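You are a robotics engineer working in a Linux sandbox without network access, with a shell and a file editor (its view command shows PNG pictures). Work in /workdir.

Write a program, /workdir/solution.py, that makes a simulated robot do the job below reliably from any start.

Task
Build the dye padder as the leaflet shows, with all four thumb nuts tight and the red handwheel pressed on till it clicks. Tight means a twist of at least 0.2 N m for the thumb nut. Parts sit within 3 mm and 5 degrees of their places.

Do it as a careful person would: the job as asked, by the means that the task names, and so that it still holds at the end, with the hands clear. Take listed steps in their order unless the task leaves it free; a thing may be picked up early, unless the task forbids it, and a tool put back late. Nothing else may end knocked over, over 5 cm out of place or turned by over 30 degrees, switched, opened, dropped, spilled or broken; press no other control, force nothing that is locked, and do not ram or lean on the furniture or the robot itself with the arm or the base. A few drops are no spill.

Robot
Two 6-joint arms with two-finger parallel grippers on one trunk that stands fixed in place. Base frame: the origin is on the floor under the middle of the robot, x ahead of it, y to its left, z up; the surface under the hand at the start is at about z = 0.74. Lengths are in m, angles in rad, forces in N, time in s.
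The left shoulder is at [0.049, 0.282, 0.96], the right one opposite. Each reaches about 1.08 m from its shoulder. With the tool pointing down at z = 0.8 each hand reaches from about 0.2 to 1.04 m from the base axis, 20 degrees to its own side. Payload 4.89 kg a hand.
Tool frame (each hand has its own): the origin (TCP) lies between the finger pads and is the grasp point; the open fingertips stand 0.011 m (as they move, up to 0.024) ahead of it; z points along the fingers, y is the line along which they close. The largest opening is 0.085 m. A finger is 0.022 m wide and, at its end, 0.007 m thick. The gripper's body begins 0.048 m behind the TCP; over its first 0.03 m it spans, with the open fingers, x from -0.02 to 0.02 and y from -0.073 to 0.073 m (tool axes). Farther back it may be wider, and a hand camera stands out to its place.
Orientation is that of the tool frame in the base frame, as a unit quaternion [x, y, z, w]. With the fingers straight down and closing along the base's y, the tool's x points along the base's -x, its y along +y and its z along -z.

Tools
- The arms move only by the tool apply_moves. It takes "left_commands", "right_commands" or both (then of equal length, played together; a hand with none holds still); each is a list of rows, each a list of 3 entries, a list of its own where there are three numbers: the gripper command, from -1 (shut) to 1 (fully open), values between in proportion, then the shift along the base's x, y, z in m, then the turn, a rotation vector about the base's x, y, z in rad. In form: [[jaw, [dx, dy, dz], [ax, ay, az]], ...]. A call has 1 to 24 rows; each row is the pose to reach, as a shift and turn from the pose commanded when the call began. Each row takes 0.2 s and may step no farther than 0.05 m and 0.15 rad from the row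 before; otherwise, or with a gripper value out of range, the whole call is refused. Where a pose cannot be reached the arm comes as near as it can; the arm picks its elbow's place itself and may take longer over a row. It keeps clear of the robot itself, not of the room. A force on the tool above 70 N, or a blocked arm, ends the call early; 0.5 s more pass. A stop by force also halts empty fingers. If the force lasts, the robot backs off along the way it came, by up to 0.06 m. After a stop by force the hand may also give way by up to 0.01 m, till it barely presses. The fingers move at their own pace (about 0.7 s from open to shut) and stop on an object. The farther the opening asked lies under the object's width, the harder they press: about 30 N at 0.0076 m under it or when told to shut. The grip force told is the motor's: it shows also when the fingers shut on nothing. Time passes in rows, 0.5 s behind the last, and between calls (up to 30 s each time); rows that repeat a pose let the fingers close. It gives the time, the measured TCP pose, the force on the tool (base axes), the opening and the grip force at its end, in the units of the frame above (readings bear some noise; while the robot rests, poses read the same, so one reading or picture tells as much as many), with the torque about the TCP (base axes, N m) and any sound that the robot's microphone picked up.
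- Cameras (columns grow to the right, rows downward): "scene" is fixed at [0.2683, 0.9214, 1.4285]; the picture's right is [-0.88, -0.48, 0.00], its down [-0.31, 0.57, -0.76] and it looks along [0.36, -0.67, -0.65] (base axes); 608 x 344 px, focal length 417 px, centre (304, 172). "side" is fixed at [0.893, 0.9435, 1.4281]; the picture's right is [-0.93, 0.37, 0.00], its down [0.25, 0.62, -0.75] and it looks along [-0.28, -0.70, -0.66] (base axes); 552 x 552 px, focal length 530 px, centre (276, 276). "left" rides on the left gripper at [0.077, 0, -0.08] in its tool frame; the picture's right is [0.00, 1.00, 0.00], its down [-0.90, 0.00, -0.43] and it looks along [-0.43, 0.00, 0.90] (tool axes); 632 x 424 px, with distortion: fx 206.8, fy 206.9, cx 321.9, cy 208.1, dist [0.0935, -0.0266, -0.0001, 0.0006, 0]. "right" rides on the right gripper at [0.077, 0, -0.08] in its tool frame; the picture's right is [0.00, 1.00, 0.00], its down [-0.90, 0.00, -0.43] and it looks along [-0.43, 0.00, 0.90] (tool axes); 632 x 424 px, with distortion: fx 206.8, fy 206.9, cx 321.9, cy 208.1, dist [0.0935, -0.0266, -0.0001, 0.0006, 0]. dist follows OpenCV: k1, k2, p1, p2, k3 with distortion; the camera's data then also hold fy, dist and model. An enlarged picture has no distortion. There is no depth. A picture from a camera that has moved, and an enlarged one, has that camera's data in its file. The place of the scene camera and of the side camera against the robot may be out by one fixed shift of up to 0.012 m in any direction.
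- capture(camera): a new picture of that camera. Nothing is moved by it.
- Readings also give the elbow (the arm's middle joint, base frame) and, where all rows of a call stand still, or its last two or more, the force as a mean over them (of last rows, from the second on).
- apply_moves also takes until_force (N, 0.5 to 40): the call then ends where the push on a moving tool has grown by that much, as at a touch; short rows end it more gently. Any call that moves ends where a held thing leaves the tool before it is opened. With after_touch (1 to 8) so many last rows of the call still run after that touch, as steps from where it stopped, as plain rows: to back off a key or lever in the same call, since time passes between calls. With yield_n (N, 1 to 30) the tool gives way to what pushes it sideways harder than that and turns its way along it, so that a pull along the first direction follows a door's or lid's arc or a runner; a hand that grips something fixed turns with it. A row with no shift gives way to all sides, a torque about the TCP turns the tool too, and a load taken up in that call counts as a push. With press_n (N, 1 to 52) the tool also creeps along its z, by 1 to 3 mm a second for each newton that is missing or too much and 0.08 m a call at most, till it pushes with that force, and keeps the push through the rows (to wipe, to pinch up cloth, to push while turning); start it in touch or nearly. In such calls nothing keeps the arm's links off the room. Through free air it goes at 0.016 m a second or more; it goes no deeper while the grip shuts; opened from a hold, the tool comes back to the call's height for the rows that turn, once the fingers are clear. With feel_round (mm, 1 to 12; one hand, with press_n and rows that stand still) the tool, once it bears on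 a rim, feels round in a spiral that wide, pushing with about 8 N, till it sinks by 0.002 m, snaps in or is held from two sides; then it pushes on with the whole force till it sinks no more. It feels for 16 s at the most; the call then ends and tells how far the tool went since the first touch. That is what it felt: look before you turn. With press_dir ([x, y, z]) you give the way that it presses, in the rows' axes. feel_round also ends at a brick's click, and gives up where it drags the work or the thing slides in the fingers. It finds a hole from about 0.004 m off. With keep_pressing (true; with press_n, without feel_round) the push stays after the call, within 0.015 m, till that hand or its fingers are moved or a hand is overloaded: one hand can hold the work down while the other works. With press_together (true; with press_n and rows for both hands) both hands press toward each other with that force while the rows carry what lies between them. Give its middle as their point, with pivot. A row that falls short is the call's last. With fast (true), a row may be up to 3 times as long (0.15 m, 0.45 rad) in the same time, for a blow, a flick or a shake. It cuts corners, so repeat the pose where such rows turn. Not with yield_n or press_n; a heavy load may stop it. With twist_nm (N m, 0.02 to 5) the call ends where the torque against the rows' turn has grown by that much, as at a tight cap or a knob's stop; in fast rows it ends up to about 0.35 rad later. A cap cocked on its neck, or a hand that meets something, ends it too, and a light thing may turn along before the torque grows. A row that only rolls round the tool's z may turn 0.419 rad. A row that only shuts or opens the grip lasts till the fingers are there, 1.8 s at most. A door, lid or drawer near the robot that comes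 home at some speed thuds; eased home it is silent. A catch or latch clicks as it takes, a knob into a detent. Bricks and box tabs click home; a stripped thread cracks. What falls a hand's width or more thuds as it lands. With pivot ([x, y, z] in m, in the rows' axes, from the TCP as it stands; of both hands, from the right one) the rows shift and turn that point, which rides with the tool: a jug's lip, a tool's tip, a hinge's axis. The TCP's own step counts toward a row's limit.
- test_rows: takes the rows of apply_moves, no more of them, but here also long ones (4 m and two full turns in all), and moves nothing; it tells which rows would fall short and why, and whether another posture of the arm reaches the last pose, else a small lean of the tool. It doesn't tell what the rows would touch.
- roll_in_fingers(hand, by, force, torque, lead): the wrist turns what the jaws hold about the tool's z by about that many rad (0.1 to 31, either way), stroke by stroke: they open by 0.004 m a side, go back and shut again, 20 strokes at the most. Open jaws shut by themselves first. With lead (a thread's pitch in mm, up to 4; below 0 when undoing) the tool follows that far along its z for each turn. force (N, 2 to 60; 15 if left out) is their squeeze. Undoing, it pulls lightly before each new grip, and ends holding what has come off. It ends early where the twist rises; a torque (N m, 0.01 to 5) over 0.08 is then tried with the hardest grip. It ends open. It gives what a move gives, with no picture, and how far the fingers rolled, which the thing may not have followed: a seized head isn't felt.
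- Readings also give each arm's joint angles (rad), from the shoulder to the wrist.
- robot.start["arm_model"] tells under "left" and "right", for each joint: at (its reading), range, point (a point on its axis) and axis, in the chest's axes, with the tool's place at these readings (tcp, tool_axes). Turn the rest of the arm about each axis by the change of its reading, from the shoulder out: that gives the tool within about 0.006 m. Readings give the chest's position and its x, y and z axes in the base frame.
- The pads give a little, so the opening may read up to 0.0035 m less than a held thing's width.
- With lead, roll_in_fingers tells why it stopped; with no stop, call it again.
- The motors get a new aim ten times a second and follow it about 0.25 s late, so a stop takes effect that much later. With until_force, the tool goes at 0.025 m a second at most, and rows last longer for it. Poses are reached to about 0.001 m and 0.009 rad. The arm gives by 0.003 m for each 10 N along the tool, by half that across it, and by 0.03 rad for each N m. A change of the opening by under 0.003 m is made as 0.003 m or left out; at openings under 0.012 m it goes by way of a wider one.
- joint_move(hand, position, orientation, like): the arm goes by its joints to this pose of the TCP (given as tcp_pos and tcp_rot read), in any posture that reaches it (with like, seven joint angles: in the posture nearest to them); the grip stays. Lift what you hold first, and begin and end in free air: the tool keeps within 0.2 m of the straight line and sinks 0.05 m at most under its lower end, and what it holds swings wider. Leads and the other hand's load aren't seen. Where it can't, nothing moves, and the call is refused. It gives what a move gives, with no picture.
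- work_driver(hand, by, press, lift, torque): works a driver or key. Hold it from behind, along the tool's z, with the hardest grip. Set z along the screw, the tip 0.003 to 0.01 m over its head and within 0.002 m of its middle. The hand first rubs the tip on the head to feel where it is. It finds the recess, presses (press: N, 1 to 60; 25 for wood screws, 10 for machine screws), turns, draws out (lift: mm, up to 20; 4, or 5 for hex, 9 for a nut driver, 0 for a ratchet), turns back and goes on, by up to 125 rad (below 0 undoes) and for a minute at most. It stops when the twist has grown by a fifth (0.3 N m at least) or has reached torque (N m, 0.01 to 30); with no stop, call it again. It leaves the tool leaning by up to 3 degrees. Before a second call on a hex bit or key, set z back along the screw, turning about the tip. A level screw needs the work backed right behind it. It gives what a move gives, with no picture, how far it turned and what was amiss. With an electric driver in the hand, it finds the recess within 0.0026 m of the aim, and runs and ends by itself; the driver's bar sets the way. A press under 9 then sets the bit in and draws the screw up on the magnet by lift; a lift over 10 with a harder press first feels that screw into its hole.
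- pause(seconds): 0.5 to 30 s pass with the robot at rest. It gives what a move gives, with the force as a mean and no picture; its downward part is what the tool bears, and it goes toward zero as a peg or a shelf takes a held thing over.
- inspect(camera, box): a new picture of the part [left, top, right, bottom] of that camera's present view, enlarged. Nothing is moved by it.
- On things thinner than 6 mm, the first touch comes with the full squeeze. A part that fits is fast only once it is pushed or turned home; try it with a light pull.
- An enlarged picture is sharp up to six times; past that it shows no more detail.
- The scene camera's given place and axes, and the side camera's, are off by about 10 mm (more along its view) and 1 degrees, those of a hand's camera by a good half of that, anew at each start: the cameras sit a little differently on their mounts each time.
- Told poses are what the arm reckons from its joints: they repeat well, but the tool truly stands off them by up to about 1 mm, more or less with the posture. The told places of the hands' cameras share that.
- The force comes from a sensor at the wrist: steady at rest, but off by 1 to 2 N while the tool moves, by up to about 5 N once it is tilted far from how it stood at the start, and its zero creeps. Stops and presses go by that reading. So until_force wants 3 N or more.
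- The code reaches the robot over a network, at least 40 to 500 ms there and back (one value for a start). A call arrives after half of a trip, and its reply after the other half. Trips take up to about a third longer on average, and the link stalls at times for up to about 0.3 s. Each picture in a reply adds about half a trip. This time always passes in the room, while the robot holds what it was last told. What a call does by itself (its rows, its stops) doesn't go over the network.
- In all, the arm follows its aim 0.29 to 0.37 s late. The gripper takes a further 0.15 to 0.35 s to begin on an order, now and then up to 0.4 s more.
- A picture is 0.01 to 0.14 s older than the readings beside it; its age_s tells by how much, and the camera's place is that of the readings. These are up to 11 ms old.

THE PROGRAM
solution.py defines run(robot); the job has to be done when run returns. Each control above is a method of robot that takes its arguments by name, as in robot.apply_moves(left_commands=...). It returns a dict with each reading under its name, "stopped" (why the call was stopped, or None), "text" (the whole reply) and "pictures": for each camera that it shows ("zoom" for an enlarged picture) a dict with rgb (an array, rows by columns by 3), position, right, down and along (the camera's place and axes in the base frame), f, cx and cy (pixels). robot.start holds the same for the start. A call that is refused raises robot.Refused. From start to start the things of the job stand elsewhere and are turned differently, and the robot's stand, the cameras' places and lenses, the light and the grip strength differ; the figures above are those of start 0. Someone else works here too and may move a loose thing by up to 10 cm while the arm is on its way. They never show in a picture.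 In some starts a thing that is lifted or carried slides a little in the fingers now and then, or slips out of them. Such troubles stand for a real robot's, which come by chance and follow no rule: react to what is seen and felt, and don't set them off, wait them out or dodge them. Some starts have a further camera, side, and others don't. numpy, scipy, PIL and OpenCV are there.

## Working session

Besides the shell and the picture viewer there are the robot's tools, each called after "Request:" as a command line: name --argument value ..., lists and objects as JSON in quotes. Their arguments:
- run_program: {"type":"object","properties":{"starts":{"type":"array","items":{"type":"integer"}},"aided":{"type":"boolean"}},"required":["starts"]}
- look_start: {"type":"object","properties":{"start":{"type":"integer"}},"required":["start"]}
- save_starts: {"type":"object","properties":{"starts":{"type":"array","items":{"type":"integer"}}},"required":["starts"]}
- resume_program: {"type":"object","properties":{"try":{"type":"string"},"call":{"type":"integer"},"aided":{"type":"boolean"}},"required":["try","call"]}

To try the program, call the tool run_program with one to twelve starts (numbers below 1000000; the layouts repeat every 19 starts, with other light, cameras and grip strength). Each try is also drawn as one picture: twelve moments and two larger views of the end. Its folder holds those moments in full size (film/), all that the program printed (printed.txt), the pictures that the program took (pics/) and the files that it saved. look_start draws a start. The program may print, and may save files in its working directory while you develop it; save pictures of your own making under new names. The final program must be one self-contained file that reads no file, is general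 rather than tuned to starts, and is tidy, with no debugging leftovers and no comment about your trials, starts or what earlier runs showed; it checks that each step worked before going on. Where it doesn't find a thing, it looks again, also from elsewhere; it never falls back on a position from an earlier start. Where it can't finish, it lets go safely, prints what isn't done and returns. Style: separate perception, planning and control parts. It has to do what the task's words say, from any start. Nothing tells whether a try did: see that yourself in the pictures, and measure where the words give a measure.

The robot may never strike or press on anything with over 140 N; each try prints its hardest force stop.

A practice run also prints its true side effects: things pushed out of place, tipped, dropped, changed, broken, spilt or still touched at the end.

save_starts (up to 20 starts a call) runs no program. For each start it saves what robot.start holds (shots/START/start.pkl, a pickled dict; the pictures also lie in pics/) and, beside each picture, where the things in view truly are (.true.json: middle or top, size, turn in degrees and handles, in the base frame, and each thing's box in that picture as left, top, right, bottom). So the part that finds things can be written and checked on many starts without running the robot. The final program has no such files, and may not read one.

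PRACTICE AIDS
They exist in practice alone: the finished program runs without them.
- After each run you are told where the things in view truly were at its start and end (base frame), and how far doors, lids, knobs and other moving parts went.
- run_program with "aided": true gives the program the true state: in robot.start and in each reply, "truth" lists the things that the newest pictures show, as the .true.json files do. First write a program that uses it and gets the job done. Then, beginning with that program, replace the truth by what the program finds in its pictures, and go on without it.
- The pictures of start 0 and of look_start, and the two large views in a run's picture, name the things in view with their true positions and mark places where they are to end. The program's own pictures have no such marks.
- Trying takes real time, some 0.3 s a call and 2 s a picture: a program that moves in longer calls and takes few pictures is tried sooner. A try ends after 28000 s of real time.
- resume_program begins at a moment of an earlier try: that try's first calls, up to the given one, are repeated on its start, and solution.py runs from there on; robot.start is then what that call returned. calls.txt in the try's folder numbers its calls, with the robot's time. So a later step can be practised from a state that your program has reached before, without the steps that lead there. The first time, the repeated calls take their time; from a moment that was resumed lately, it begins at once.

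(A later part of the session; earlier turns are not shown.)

```bash
cd /workdir; cat src/00_head.py src/10_geometry.py src/15_shapes.py src/18_things.py src/20_robot.py
```

```text
"""Builds the dye padder of the leaflet with a two-armed robot.

Parts of this file: geometry, models of the things, perception, planning, control, the job.
Lengths are in m, angles in rad, forces in N. A pose is a 4 x 4 matrix in the robot's base frame.
"""
import contextlib
import functools
import itertools
from typing import NamedTuple

import cv2
import numpy as np
from scipy import fft, ndimage
from scipy.optimize import least_squares
from scipy.spatial.transform import Rotation

MM = 0.001
TABLE_Z = 0.74
EX, EY, EZ = np.eye(3)


class Trouble(Exception):
    """A step did not work out."""


# ---------------------------------------------------------------------------------------------
# Geometry
# ---------------------------------------------------------------------------------------------

DOWN = np.diag([-1.0, 1.0, -1.0])


def unit(v):
    v = np.asarray(v, float)
    return v / np.maximum(np.linalg.norm(v, axis=-1, keepdims=True), 1e-12)


def dot(a, b):
    return np.sum(a * b, axis=-1)


def wrap(angle):
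    return (angle + np.pi) % (2 * np.pi) - np.pi


def rot(vector):
    return cv2.Rodrigues(np.asarray(vector, float))[0]


def rotvec(matrix):
    return Rotation.from_matrix(matrix[:3, :3]).as_rotvec()


def pose(position=(0, 0, 0), axes=None):
    T = np.eye(4)
    T[:3, 3] = position
    if axes is not None:
        T[:3, :3] = axes
    return T


def inverse(T):
    return pose(-T[:3, :3].T @ T[:3, 3], T[:3, :3].T)


def apply(T, points):
    return np.asarray(points, float) @ T[:3, :3].T + T[:3, 3]


def shifted(T, shift):
    return pose(T[:3, 3] + shift, T[:3, :3])


def nudged(T, step):
    """T shifted by step[:3] and turned about its own origin by step[3:], both in the base's axes."""
    return pose(T[:3, 3] + step[:3], rot(step[3:]) @ T[:3, :3])


def difference(A, B):
    """The step that nudges A to B."""
    return np.r_[B[:3, 3] - A[:3, 3], rotvec(B[:3, :3] @ A[:3, :3].T)]


def angle_between(a, b):
    return np.arctan2(np.linalg.norm(np.cross(a, b)), np.dot(a, b))


def turn_onto(a, b):
    """The rotation vector of the shortest turn from direction a to direction b."""
    axis = np.cross(a, b)
    if np.linalg.norm(axis) < 1e-9 and np.dot(a, b) < 0:
        axis = np.cross(a, EX if abs(a[0]) < 0.9 else EY)
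    return unit(axis) * angle_between(a, b)


def heading(v):
    return np.arctan2(v[1], v[0])


def level(angle):
    return np.array([np.cos(angle), np.sin(angle), 0.0])


def tool_pose(position, yaw=0.0, lean=(0, 0, 0)):
    """The tool pointing down, turned by yaw and then leant by a rotation vector."""
    return pose(position, rot(lean) @ rot(yaw * EZ) @ DOWN)


def lean_and_yaw(T):
    lean = turn_onto(-EZ, T[:3, 2])
    return lean, heading(rot(-lean) @ -T[:3, 0])




def box(x, y, z):
    """A box between the given bounds, in mm."""
    bounds = np.sort([x, y, z], axis=1) * MM
    return np.r_[bounds.mean(1), np.ptp(bounds, axis=1) / 2, 0]


def rod(radius, z, x=0, y=0):
    """A cylinder along z between the given heights, in mm."""
    return np.r_[np.array([x, y, np.mean(z), radius, radius, np.ptp(z) / 2]) * MM, 1]


class Solids:
    """A union of boxes and cylinders that lie along the axes of one frame."""

    def __init__(self, solids):
        solids = np.reshape(solids, (-1, 7))
        self.centres, self.halves, self.round = solids[:, :3], solids[:, 3:6], solids[:, 6] > 0

    def distance(self, points):
        nearest = np.full(points.shape[:-1], np.inf)
        for centre, half, is_round in zip(self.centres, self.halves, self.round):
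            x, y, z = (np.abs(points[..., k] - centre[k]) for k in range(3))
            out = [np.hypot(x, y) - half[0], z - half[2]] if is_round else [x - half[0], y - half[1], z - half[2]]
            inside = np.minimum(np.max(out, axis=0), 0)
            nearest = np.minimum(nearest, np.sqrt(sum(np.maximum(d, 0) ** 2 for d in out)) + inside)
        return nearest

    def hides(self, points, eye, grow):
        """Which points cannot be seen from eye when all solids are grown by that much."""
        start, way, half = points[:, None] - self.centres, (eye - points)[:, None] + 1e-9, self.halves + grow
        first, second = (-half - start) / way, (half - start) / way
        enter, leave = np.minimum(first, second).max(-1), np.maximum(first, second).min(-1)
        a, b = (way[..., :2] ** 2).sum(-1), (start * way)[..., :2].sum(-1)
        root = np.sqrt(np.maximum(b * b - a * ((start[..., :2] ** 2).sum(-1) - half[:, 0] ** 2), 0))
        enter = np.where(self.round, np.maximum(enter, (-b - root) / a), enter)
        leave = np.where(self.round, np.minimum(leave, (-b + root) / a), leave)
        return np.any((leave > enter) & (leave > 0) & (enter < 1), axis=1)

    def edges(self, spacing):
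        """Points on all edges, each with the normals of the two faces that meet there."""
        rows = []
        for centre, half, is_round in zip(self.centres, self.halves, self.round):
            if is_round:
                for angle in np.linspace(0, 2 * np.pi, max(12, int(2 * np.pi * half[0] / spacing)), endpoint=False):
                    rows += [(centre + half * (level(angle) + end), level(angle), end) for end in (EZ, -EZ)]
                continue
            for (along, a, b), i, j in itertools.product(((EX, EY, EZ), (EY, EZ, EX), (EZ, EX, EY)), (-1, 1), (-1, 1)):
                rows += [(centre + half * (t * along + i * a + j * b), i * a, j * b)
                         for t in spread(2 * half @ along, spacing)]
        return np.reshape(rows, (-1, 3, 3))


def spread(length, spacing):
    """Evenly spread places between -1 and 1, about spacing apart on that length."""
    count = max(1, round(length / spacing))
    return (2 * np.arange(count) + 1) / count - 1


class Shape(Solids):
    """Solids with holes, and the lines by which they show in a picture. Bare solids lack the thing's colour."""

    def __init__(self, solids, holes=(), spacing=3, chamfer=0.0, bare=()):
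        super().__init__([*solids, *bare])
        self.holes, self.bare, self.chamfer = Solids(holes), Solids(bare), chamfer * MM
        low, high = (self.centres - self.halves).min(0), (self.centres + self.halves).max(0)
        self.middle, self.half = (low + high) / 2, (high - low) / 2
        self.corners = np.array(list(itertools.product(*zip(low, high))))
        self.radius = np.linalg.norm(self.corners, axis=1).max()
        edges = np.concatenate([self.edges(spacing * MM), self.holes.edges(spacing * MM) * [[1], [-1], [1]]])
        filled = sum(self.contains(edges[:, 0] + 0.2 * MM * (i * edges[:, 1] + j * edges[:, 2])).astype(int)
                     for i in (-1, 1) for j in (-1, 1))
        self.hull = edges[filled == 1, 0]
        self.lines, self.convex = edges[filled % 2 == 1], filled[filled % 2 == 1] == 1
        self.cores = np.reshape([(*(centre + t * half[2] * EZ), half[0])
                                 for centre, half in zip(self.centres[self.round], self.halves[self.round])
                                 for t in spread(2 * half[2], spacing * MM)], (-1, 4))

    def contains(self, points):
        return (self.distance(points) < 0) & (self.holes.distance(points) > 0)

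    def is_coloured(self, points):
        return self.bare.distance(points) > MM

    def outline(self, eye):
        """The edge points seen from eye, the ways across the edges, and which of them part the thing from behind."""
        points, first, second = self.lines.transpose(1, 0, 2)
        sight = unit(eye - points)
        along = np.cross(first, second)
        across = unit(np.cross(along, sight))
        across *= np.where(dot(across, first + second) < 0, -1, 1)[:, None]
        facing = np.stack([dot(first, sight), dot(second, sight)])
        border = self.convex & (facing.min(0) < 0)
        bulge = border * np.abs(dot(across, first - second))
        points = points + (self.convex * self.chamfer / 2)[:, None] * (bulge[:, None] * across - first - second)
        usable = (facing.max(0) > 0.1) & (np.abs(dot(along, sight)) < 0.95)
        rows = [(points[usable], across[usable], border[usable])]

        towards = (eye - self.cores[:, :3]) * [1, 1, 0]
        share = np.minimum(self.cores[:, 3] / (np.linalg.norm(towards, axis=1) + 1e-9), 1)[:, None]
        usable = np.abs(unit(eye - self.cores[:, :3])[:, 2]) < 0.97
        for side in (-1, 1):
            across = share * unit(towards) + side * np.sqrt(1 - share ** 2) * np.cross(EZ, unit(towards))
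            rows.append(((self.cores[:, :3] + self.cores[:, 3:] * across)[usable], across[usable], usable[usable]))
        points, across, border = (np.concatenate(column) for column in zip(*rows))
        seen = ~self.hides(points, eye, -0.2 * MM - self.chamfer)
        return points[seen], across[seen], border[seen]


FREE = np.array([0.05, 0.05, 0.05, 1, 1, 1])
FLAT = np.array([0.05, 0.05, 0.0003, 0.001, 0.001, 1])
PINNED = np.array([0.05, 0.05, 1e-5, 1e-4, 1e-4, 1])


class Kind:
    """One sort of thing.

    rests are the ways it can lie, alike the axes of half turns that leave it the same, and pinches its pairs of
    faces for the fingers, each as a box between them and the axis across it. A round thing's axis is its z.
    """

    def __init__(self, name, shape, rests=(), colour=None, alike=(), is_round=False, pinches=(), leeway=FREE):
        self.name, self.shape, self.rests, self.colour, self.is_round = name, shape, rests, colour, is_round
        self.pinches, self.leeway = pinches, leeway
        self.alike = [np.eye(4)] + [pose(axes=rot(np.pi * axis)) for axis in alike]


class Thing:
    """A thing at a pose. A fit adds how well it matched the pictures and which part of its outline was seen."""

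    def __init__(self, kind, place):
        self.kind, self.pose, self.score, self.seen = kind, place, 0.0, 0.0

    @property
    def position(self):
        return self.pose[:3, 3]

    def hull(self):
        return apply(self.pose, self.kind.shape.hull)

    def is_near(self, point, distance):
        return np.linalg.norm(point - self.position) < distance + self.kind.shape.radius

    def distance(self, points):
        return self.kind.shape.distance(apply(inverse(self.pose), points))

    def gap(self, other, enough):
        """The distance between two things, up to enough; below zero where they overlap."""
        if other.is_near(self.position, self.kind.shape.radius + enough):
            for a, b in ((self, other), (other, self)):
                points = apply(inverse(a.pose) @ b.pose, b.kind.shape.hull)
                near = points[np.all(np.abs(points - a.kind.shape.middle) < a.kind.shape.half + enough, axis=1)]
                if len(near):
                    enough = min(enough, a.kind.shape.distance(near).min())
        return enough

    def misfit(self, place):
        """How far and by what angle the thing is off a pose, counting poses that look the same as one."""
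        angles = [angle_between(T[:3, 2], place[:3, 2]) if self.kind.is_round
                  else np.linalg.norm(difference(T, place)[3:]) for T in self.pose @ self.kind.alike]
        return np.linalg.norm(self.position - place[:3, 3]), min(angles)


# ---------------------------------------------------------------------------------------------
# Models: the robot
# ---------------------------------------------------------------------------------------------

SIDES = {"left": 1, "right": -1}
FULL_OPENING = 0.0853
CAMERA_MOUNT = pose([0.077, 0, -0.08], np.array([[0, 1, 0], [-0.9026, 0, -0.4305], [-0.4305, 0, 0.9026]]).T)


def tip_ahead(opening):
    """How far the fingertips stand ahead of the TCP."""
    return np.sqrt(0.0575 ** 2 - (0.037 - (FULL_OPENING - opening) / 2) ** 2) - 0.033


def finger_solids(opening):
    """The boxes that make up both fingers and their links, in the tool's frame."""
    half, tip = opening / 2 / MM, tip_ahead(opening) / MM
    solids = [((-11, 11), (half, half + 7), (tip - 38, tip)), ((-11, 11), (half + 6, half + 13), (tip - 42, tip - 7)),
              ((-15, 15), (half + 1, half + 14), (tip - 52, tip - 38))]
    for width, start, end in ((19.5, (half + 7.5, tip - 45), (13, -77)), (13, (half + 12, tip - 47), (half + 25, tip - 51)),
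                              (13, (half + 25, tip - 51), (55 + half / 5, -64 - half / 2))):
        solids += [((-width, width), (y - 6, y + 6), (z - 6, z + 6)) for y, z in np.linspace(start, end, 4)]
    return [box(x, np.multiply(side, y), z) for x, y, z in solids for side in (-1, 1)]


@functools.cache
def gripper_kind(millimetres, whole):
    body = [box((-20, 20), (-24, 24), (-84, -48)), box((-20, 20), (-50, 50), (-102, -70)), rod(40, (-200, -100)),
            box((-55, 0), (-18, 18), (-121, -84)), box((20, 70), (-14, 14), (-126, -98)),
            box((62, 101), (-14, 14), (-117, -83))]
    return Kind("gripper", Shape(finger_solids(millimetres * MM) + (body if whole else []), spacing=6))


def gripper(tool, opening, whole=True):
    """The gripper with its camera, or its fingers alone, as a thing."""
    return Thing(gripper_kind(round(opening / MM), whole), tool)


def arm_root(side):
    return np.array([0.06, 0.42 * side, 0.96])


class Arm:
    """How an arm stands, elbow up, with its tool at a pose."""

    def __init__(self, side, tool):
        root, wrist = arm_root(side), tool[:3, 3] - 0.242 * tool[:3, 2]
        radius = np.linalg.norm((wrist - root)[:2])
        self.heading = heading(wrist - root) + side * np.arcsin(min(1.0, 0.134 / radius))
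        left = level(self.heading + np.pi / 2)
        outward = np.cross(tool[:3, 2], left)
        knuckle = wrist - 0.1 * unit(outward)
        self.span = np.hypot((knuckle - root) @ level(self.heading), knuckle[2] - root[2])
        self.roll = np.arctan2(np.cross(outward, tool[:3, 0]) @ tool[:3, 2], -outward @ tool[:3, 0])
        self.joints = np.array([wrist, knuckle, knuckle + 0.13 * side * left])
        self.reaches = (0.22 < self.span < 0.8 and abs(self.roll) < 2.9 and np.linalg.norm(outward) > 0.4
                        and radius > 0.22 and min(wrist[0], tool[0, 3]) > 0.2)
```

```bash
cd /workdir; cat src/39_scene.py src/40_paths.py src/42_grasps.py src/44_drag.py
```

```text
def refind(thing, pictures, screens):
    """A part near where it was last seen, also if it lies in another way there; None if it is gone."""
    kind, best = thing.kind, fit(thing, pictures, screens, leeway=thing.kind.leeway)
    if best.score < 0.72 and kind.shape.radius < 0.06:
        floor = thing.hull()[:, 2].min()
        for rest, yaw in itertools.product(kind.rests, np.arange(8) * np.pi / 4):
            place = np.r_[thing.position[:2], floor - (kind.shape.hull @ rest[2]).min()]
            other = fit(Thing(kind, pose(place, rot(yaw * EZ) @ rest)), pictures, screens)
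            best = max(best, other, key=lambda found: found.score * is_possible(found, []))
    best = fit(best, pictures, screens, (2, 1), kind.leeway)
    return best if best.score > GOOD_SCORE and is_possible(best, []) else None


def tray_on(plate, pictures):
    """The tray whose pegs or saddles show on that plate."""
    return max((fit(way, best_views(pictures, plate.position, 8), (), (1.5,), FLAT / 30)
                for kind in (PEG_TRAY, SADDLE_TRAY) for way in both_ways(Thing(kind, plate.pose))),
               key=lambda tray: tray.score)


def highest_around(heights, radius):
    size = 2 * round(radius / MAP_CELL) + 1
    return cv2.dilate(heights, cv2.getStructuringElement(cv2.MORPH_ELLIPSE, (size, size)))


class Scene:
    """What is known of the table and the things on it. ground holds the heights of all that has no model."""

    def __init__(self):
        self.table = np.ones(MAP_SHAPE, bool)
        self.ground = self.high_ground = np.full(MAP_SHAPE, TABLE_Z)
        self.base, self.trays, self.loose, self.filled = None, [], [], []

    def seated(self, seat):
        return Thing(seat.kind, self.base.pose @ seat.pose)

    def padder(self):
        return [self.base] + [self.seated(seat) for seat in self.filled] if self.base else []

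    def things(self, without=None):
        return [thing for thing in self.padder() + self.trays + self.loose if thing is not without]

    def read(self, rows):
        """Finds everything anew in rows of pictures that were taken side by side."""
        pictures = [picture for row in rows for picture in row]
        heights = height_map([pair for row in rows for pair in zip(row, row[1:])])
        leaflet = find_leaflet(heights)
        self.table = table_top(heights)
        region = self.table & (leaflet == 0)
        bases = find_by_edges(BASE, PLATE * MM, pictures, region, [], 4)
        if not bases:
            raise Trouble("the base is not to be seen")
        self.base = bases[0]
        plates = find_by_edges(TRAY, 8 * MM, pictures, region, self.padder(), 5)[:2]
        self.trays = [tray_on(plate, pictures) for plate in plates]
        wanted = {seat.kind for seat in LEAFLET[len(self.filled):]}
        self.loose = find_parts(wanted, pictures, region, self.padder() + plates)
        rest = np.where(footprint(self.things(), 12 * MM), 0, heights).astype(np.float32)
        rest = ndimage.grey_opening(np.where(rest > TABLE_Z + 7 * MM, rest, TABLE_Z), 3)
        self.ground = np.maximum(highest_around(rest, 3 * MM), highest_around(leaflet, 10 * MM))
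        self.high_ground = highest_around(self.ground, 0.05)

    def gaps(self, body, enough, without=None):
        """The distances, up to enough, from a moving body to the ground and to each thing."""
        points = body.hull()
        yield (points[:, 2] - self.ground[map_cells(points)]).min()
        for thing in self.things(without):
            yield body.gap(thing, enough)

    def suits(self, arm):
        """Whether an arm reaches its pose with its wrist clear of everything."""
        low = arm.joints[arm.joints[:, 2] < TABLE_Z + (POST_TOP + 70) * MM]
        return (arm.reaches and np.all(arm.joints[:, 2] > self.high_ground[map_cells(arm.joints)] + 0.07)
                and (not len(low) or all(thing.distance(low).min() > 0.07 for thing in self.things())))

    def room(self, things):
        """For each map cell: how far it is from those things, from what has no model and from the table's edge."""
        free = self.table & (self.ground < TABLE_Z + 4 * MM) & ~footprint(things)
        return cv2.distanceTransform(free.astype(np.uint8), cv2.DIST_L2, 5) * MAP_CELL


# ---------------------------------------------------------------------------------------------
# Planning: paths and views
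# ---------------------------------------------------------------------------------------------

TRAVEL_MARGIN = 0.018


def drawn_back(tool, distance):
    return shifted(tool, -distance * tool[:3, 2])


def between(side, start, goal, step, turn=0.135):
    """Tool poses on the straight way to the goal; the wrist rolls the way round that its range allows."""
    ends = []
    for tool in (start, goal):
        arm, (lean, yaw) = Arm(side, tool), lean_and_yaw(tool)
        ends.append(np.r_[tool[:3, 3], lean, arm.heading + arm.roll + wrap(yaw - arm.heading - arm.roll)])
    way = ends[1] - ends[0]
    count = int(max(np.linalg.norm(way[:3]) / step, (np.linalg.norm(way[3:6]) + abs(way[6])) / turn)) + 1
    return [tool_pose(row[:3], row[6], row[3:6]) for row in np.linspace(*ends, count + 1)[1:]]


def tool_gaps(scene, tool, opening, held, enough):
    """The distances from the gripper and from what it holds to everything else."""
    yield from scene.gaps(gripper(tool, opening), enough)
    if held:
        yield from scene.gaps(Thing(held.kind, tool @ held.pose), enough)


def plan_travel(scene, side, start, goal, opening, held):
    """Corners of a clear path: straight if that will do, else over the things and, if need be, nearer the robot."""
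    margins = [min(tool_gaps(scene, end, opening, held, TRAVEL_MARGIN)) - 2 * MM for end in (start, goal)]

    def is_clear(first, second, margin):
        return all(scene.suits(Arm(side, tool)) and all(gap >= margin for gap in tool_gaps(scene, tool, opening, held, TRAVEL_MARGIN))
                   for tool in between(side, first, second, 0.02))

    def over(end, height, inward):
        return shifted(end, max(height - end[2, 3], 0) * EZ + inward * unit((arm_root(side) - end[:3, 3]) * [1, 1, 0]))

    if is_clear(start, goal, TRAVEL_MARGIN - 3 * MM):
        return [goal]
    for margin in (TRAVEL_MARGIN - 3 * MM, max(min(margins), 3 * MM)):
        for height in np.arange(max(start[2, 3], goal[2, 3]), 1.15, 0.03):
            corners = [next((top for top in (over(end, height, inward) for inward in (0, 0.05, 0.12))
                             if is_clear(end, top, min(least, margin))), None) for end, least in zip((start, goal), margins)]
            if all(corner is not None for corner in corners) and is_clear(*corners, margin):
                return corners + [goal]
    raise Trouble("there is no clear way for the arm")


def plan_views(scene, side, thing):
    """Up to three tool poses from which the hand's camera sees a thing from near by and from different sides."""
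    middle, best = apply(thing.pose, thing.kind.shape.middle), []
    distance = 0.15 + 0.8 * np.linalg.norm(thing.kind.shape.half)
    for farther, turn, lean in itertools.product((0, 0.04, 0.1), (0, 0.5, -0.5, 1, -1), (0, 0.35)):
        yaw = Arm(side, tool_pose(middle)).heading + turn
        axes = tool_pose((0, 0, 0), yaw, -lean * level(yaw + np.pi / 2))[:3, :3]
        tools = [pose(middle - axes @ ((distance + farther) * unit(sight) + CAMERA_MOUNT[:3, 3]), axes)
                 for sight in ((-0.1, -0.45, 1), (-0.5, 0, 1), (-0.1, 0.45, 1))]
        tools = [tool for tool in tools if scene.suits(Arm(side, tool))
                 and min(tool_gaps(scene, tool, FULL_OPENING, None, TRAVEL_MARGIN)) >= TRAVEL_MARGIN]
        best = max(best, tools, key=len)
        if len(best) == 3:
            break
    return best


# ---------------------------------------------------------------------------------------------
# Planning: grasps
# ---------------------------------------------------------------------------------------------

SLACK, TIGHT, STEEPEST_LEAN = 4 * MM, 1 * MM, np.radians(62)


class Grasp(NamedTuple):
    """The tool's pose in a part's frame, and the part's width there."""
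    tool: np.ndarray
    width: float
    cost: float

    @property
    def opening(self):
        return min(max(self.width + 2 * SLACK, 0.014), FULL_OPENING)


class Transfer(NamedTuple):
    """How a hand takes a part and the pose in which it sets it down."""
    cost: float
    side: int
    grasp: Grasp
    pick: np.ndarray
    goal: np.ndarray


@functools.cache
def grasps_of(kind):
    """All grasps of a kind; those cost least whose pads bear widely, deeply and near the part's middle."""
    grasps = []
    for face, axis in kind.pinches:
        centre, half, closing = face[:3], face[3:6], np.eye(3)[axis]
        spots = half * list(itertools.product(*[[0] if k == axis else spread(2 * half[k], MM) for k in range(3)]))
        for angle in np.arange(24) * np.pi / 12:
            approach = rot(angle * closing) @ np.roll(closing, 1)
            across = np.cross(closing, approach)
            for offset in (0, -0.012, 0.012) if (spots @ across).max() > 0.025 else (0,):
                under = spots[np.abs(spots @ across - offset) < 9 * MM]
                depths = under @ approach - (under @ approach).min()
                for bite in np.array([6, 8, 10, 13, 17, 22, 28]) * MM:
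                    bearing = under[depths < bite - 2 * MM]
                    cost = (2 * MM / np.sqrt(bearing.var(0).sum()) + 2 * MM / bite + 10 * abs(offset)
                            + 5 * np.linalg.norm(bearing.mean(0)))
                    tcp = centre + offset * across + ((under @ approach).min() + bite - tip_ahead(2 * half[axis])) * approach
                    grasps += [Grasp(pose(tcp, np.c_[way * across, way * closing, approach]), 2 * half[axis], cost)
                               for way in ((1,) if kind.is_round else (1, -1))]
                    if bite > depths.max() + 9 * MM:
                        break
    return grasps


def same_poses(kind, place):
    """The poses in which a part looks as it does in that one."""
    poses = place @ kind.alike
    if not kind.is_round:
        return poses
    return np.array([T @ pose(axes=rot((heading(T[2]) + step * np.pi / 12) * EZ)) for T in poses for step in range(24)])


def hold_cost(scene, side, tool, grasp, way, without, tight=TIGHT):
    """The cost of holding a part at a tool pose and of moving it along way from there; infinite if it can't be done."""
    arms = [Arm(side, end) for end in (tool, drawn_back(tool, 0.04), shifted(tool, way))]
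    if not all(scene.suits(arm) for arm in arms):
        return np.inf
    least = SLACK
    bodies = ([(gripper(drawn_back(tool, back), grasp.opening), None) for back in (0, 0.012, 0.04)]
              + [(gripper(shifted(tool, up * unit(way)), grasp.width), without) for up in (0, 0.012, 0.03)])
    for gap in (gap for body, other in bodies for gap in scene.gaps(body, SLACK, other)):
        if gap < tight:
            return np.inf
        least = min(least, gap)
    return 100 * (SLACK - least) + 0.03 * abs(arms[0].roll) + 3 * max(arms[2].span - 0.72, 0)


def plan_transfer(scene, side, part, goals, way, steepest=STEEPEST_LEAN):
    """The cheapest way for one hand to bring a part to one of the goal poses, coming from along way; or None."""
    grasps = grasps_of(part.kind)
    approaches = np.array([grasp.tool[:3, 2] for grasp in grasps])
    ends = [(same_poses(part.kind, part.pose), 0.04 * EZ, part), (np.array(goals), way, None)]
    leans = [np.arccos(np.clip(-approaches @ poses[:, 2, :3].T, -1, 1)) for poses, *_ in ends]
    leans = [np.where(leans[0] < STEEPEST_LEAN, 0.6 * leans[0], np.inf), np.where(leans[1] < steepest, leans[1], np.inf)]
    bounds = leans[0].min(1) + leans[1].min(1) + [grasp.cost for grasp in grasps]
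    best = Transfer(np.inf, side, None, None, None)
    for n in np.argsort(bounds):
        if bounds[n] >= best.cost:
            break
        total, chosen = bounds[n], []
        for (poses, leaving, without), lean in zip(ends, leans):
            extra, place = best.cost - total, None
            for k in np.argsort(lean[n], kind="stable"):
                if lean[n, k] == np.inf or lean[n, k] - lean[n].min() >= extra:
                    break
                cost = lean[n, k] - lean[n].min() + hold_cost(scene, side, poses[k] @ grasps[n].tool, grasps[n], leaving, without)
                if cost < extra:
                    extra, place = cost, poses[k]
            if place is None:
                break
            total, chosen = total + extra, chosen + [place]
        else:
            best = Transfer(total, side, grasps[n], chosen[0] @ grasps[n].tool, chosen[1])
    return best if best.grasp else None


def entry(scene, seat):
    """The shift from a seat to where its part is clear of the posts, or of the shaft."""
    if seat.kind is WHEEL:
        return 0.024 * scene.base.pose[:3, 0]
    return (TABLE_Z + (POST_TOP + 6) * MM - scene.seated(seat).hull()[:, 2].min()) * EZ


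def plan_mounting(scene, side, part, seat):
    """A transfer of a part to its seat. A nut is held square, so that the wrist can turn it."""
    goals = same_poses(part.kind, scene.seated(seat).pose)
    return plan_transfer(scene, side, part, goals, entry(scene, seat), 0.05 if part.kind is NUT else STEEPEST_LEAN)


def resting_places(scene, part, seat):
    """Poses for a part on a free spot that both hands reach, for each way it can lie; those most like its seat first."""
    reach = np.max([np.linalg.norm(MAP_POINTS[..., :2] - arm_root(side)[:2], axis=-1) for side in (-1, 1)], axis=0)
    room = np.minimum(scene.room(scene.things(part)), scene.room(scene.padder()) - 0.02)
    worth = np.minimum(room, 0.1) - np.maximum(reach - 0.8, 0) - np.maximum(0.34 - MAP_POINTS[..., 0], 0) - 0.02 * reach
    spot, kind = MAP_POINTS[np.unravel_index(worth.argmax(), MAP_SHAPE)], part.kind
    ups = same_poses(kind, seat.pose)[:, 2, :3]
    for rest in sorted(kind.rests, key=lambda rest: -(ups @ rest[2]).max()):
        place = spot - (kind.shape.hull @ rest[2]).min() * EZ
        yaws = [0] if kind.is_round and abs(rest[2, 2]) > 0.99 else np.arange(12) * np.pi / 6
        yield [T for yaw in yaws for T in same_poses(kind, pose(place, rot(yaw * EZ) @ rest))[::2 if kind.is_round else 1]]


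def plan_turning(scene, side, part, seat):
    """A transfer to a free spot, where the part lies as nearly as can be as it will in its seat; or None."""
    transfers = (plan_transfer(scene, side, part, goals, 0.04 * EZ) for goals in resting_places(scene, part, seat))
    return next((transfer for transfer in transfers if transfer), None)


def plan_laying_down(scene, side, held, width, seat):
    """A pose on a free spot for a part that is in the hand already; or None."""
    grasp = Grasp(inverse(held.pose), width, 0)
    for goals in resting_places(scene, held, seat):
        for goal in sorted(goals, key=lambda goal: (goal @ grasp.tool)[2, 2]):
            if hold_cost(scene, side, goal @ grasp.tool, grasp, 0.04 * EZ, None) < np.inf:
                return goal
    return None


# ---------------------------------------------------------------------------------------------
# Planning: drawing the base to where both hands reach it
# ---------------------------------------------------------------------------------------------

HITCH = 0.147
POST_SPOTS = np.array(POSTS) @ [MM, 1j * MM]
PLATE_RIM = BASE.shape.hull[BASE.shape.hull[:, 2] < MM][::3, :2] @ [1, 1j]


def cells_of(spots):
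    return map_cells(np.stack([spots.real, spots.imag], axis=-1))


def trail(middle, turn, post, ends, steps):
    """How the base follows a post that is drawn straight to each of ends. Places and turns are complex numbers."""
    start = middle + turn * post
    ahead, path = np.full(ends.shape, turn * post / abs(post)), []
    for step in range(1, steps + 1):
        ahead = HITCH * ahead + (ends - start) / steps
        ahead /= np.abs(ahead)
        turns = ahead * abs(post) / post
        path.append((start + (ends - start) * step / steps - turns * post, turns))


def site_cost(room, middles, turns):
    """How badly the base stands for the work; zero where all is well."""
    posts = middles[..., None] + turns[..., None] * POST_SPOTS
    reach = np.max([np.abs(posts - arm_root(side)[:2] @ [1, 1j]).max(-1) for side in (-1, 1)], axis=0)
    clear = room[cells_of(middles[..., None] + turns[..., None] * PLATE_RIM)].min(-1)
    return (10 * np.maximum(reach - 0.8, 0) + 10 * np.maximum(0.03 - clear, 0)
            + 10 * np.maximum(0.31 - posts.real.min(-1), 0))


def pulls(room, middle, turn):
    """The pulls that keep the base clear of all else, best first: cost, post, its end, the base's place and turn."""
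    grid = np.arange(-0.4, 0.41, 0.02)
    shifts = (grid[:, None] + 1j * grid).ravel()
    margin = min(0.012, room[cells_of(middle + turn * PLATE_RIM)].min() - MM)
    options = []
    for post in POST_SPOTS:
        ends = middle + turn * post + shifts[(np.abs(np.angle(shifts / (turn * post))) < 1.9) & (np.abs(shifts) > 0.03)]
        middles, turns = trail(middle, turn, post, ends, 20).transpose(1, 0, 2)
        clear = room[cells_of(middles[..., None] + turns[..., None] * PLATE_RIM)].min((0, 2))
        costs = (site_cost(room, middles[-1], turns[-1]) + 0.2 * np.abs(ends - middle - turn * post)
                 + 3 * np.maximum(0.03 - clear, 0))
        options += [(costs[n], post, ends[n], middles[-1, n], turns[-1, n]) for n in np.flatnonzero(clear >= margin)]
    return sorted(options, key=lambda option: option[0])


def plan_pull(scene):
    """A hand's side and its tool poses for drawing the base to a better place; None if it stands well enough."""
    room, base = scene.room(scene.things(scene.base)), scene.base.pose
    middle, turn = base[:2, 3] @ [1, 1j], base[:2, 0] @ [1, 1j]
    now = site_cost(room, np.array(middle), np.array(turn))
    if now < 0.25:
        return None
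    for cost, post, end, *_ in pulls(room, middle, turn)[:200]:
        if cost > now - 0.05:
            break
        steps = int(abs(end - middle - turn * post) / 0.01) + 1
        path = [(middle, turn)] + list(trail(middle, turn, post, np.array([end]), steps)[..., 0])
        for side, yaw in itertools.product((1, -1), (0, np.pi)):
            grip = tool_pose((post.real, post.imag, (POST_TOP - 32) * MM), yaw)
            tools = [pose((m.real, m.imag, TABLE_Z), rot(np.angle(t) * EZ)) @ grip for m, t in path]
            if (all(scene.suits(Arm(side, tool)) for tool in tools + [drawn_back(tools[0], 0.08), drawn_back(tools[-1], 0.08)])
                    and all(min(scene.gaps(gripper(tool, 0.024), SLACK, scene.base)) >= SLACK for tool in tools[::3])):
                return side, tools
    return None
```

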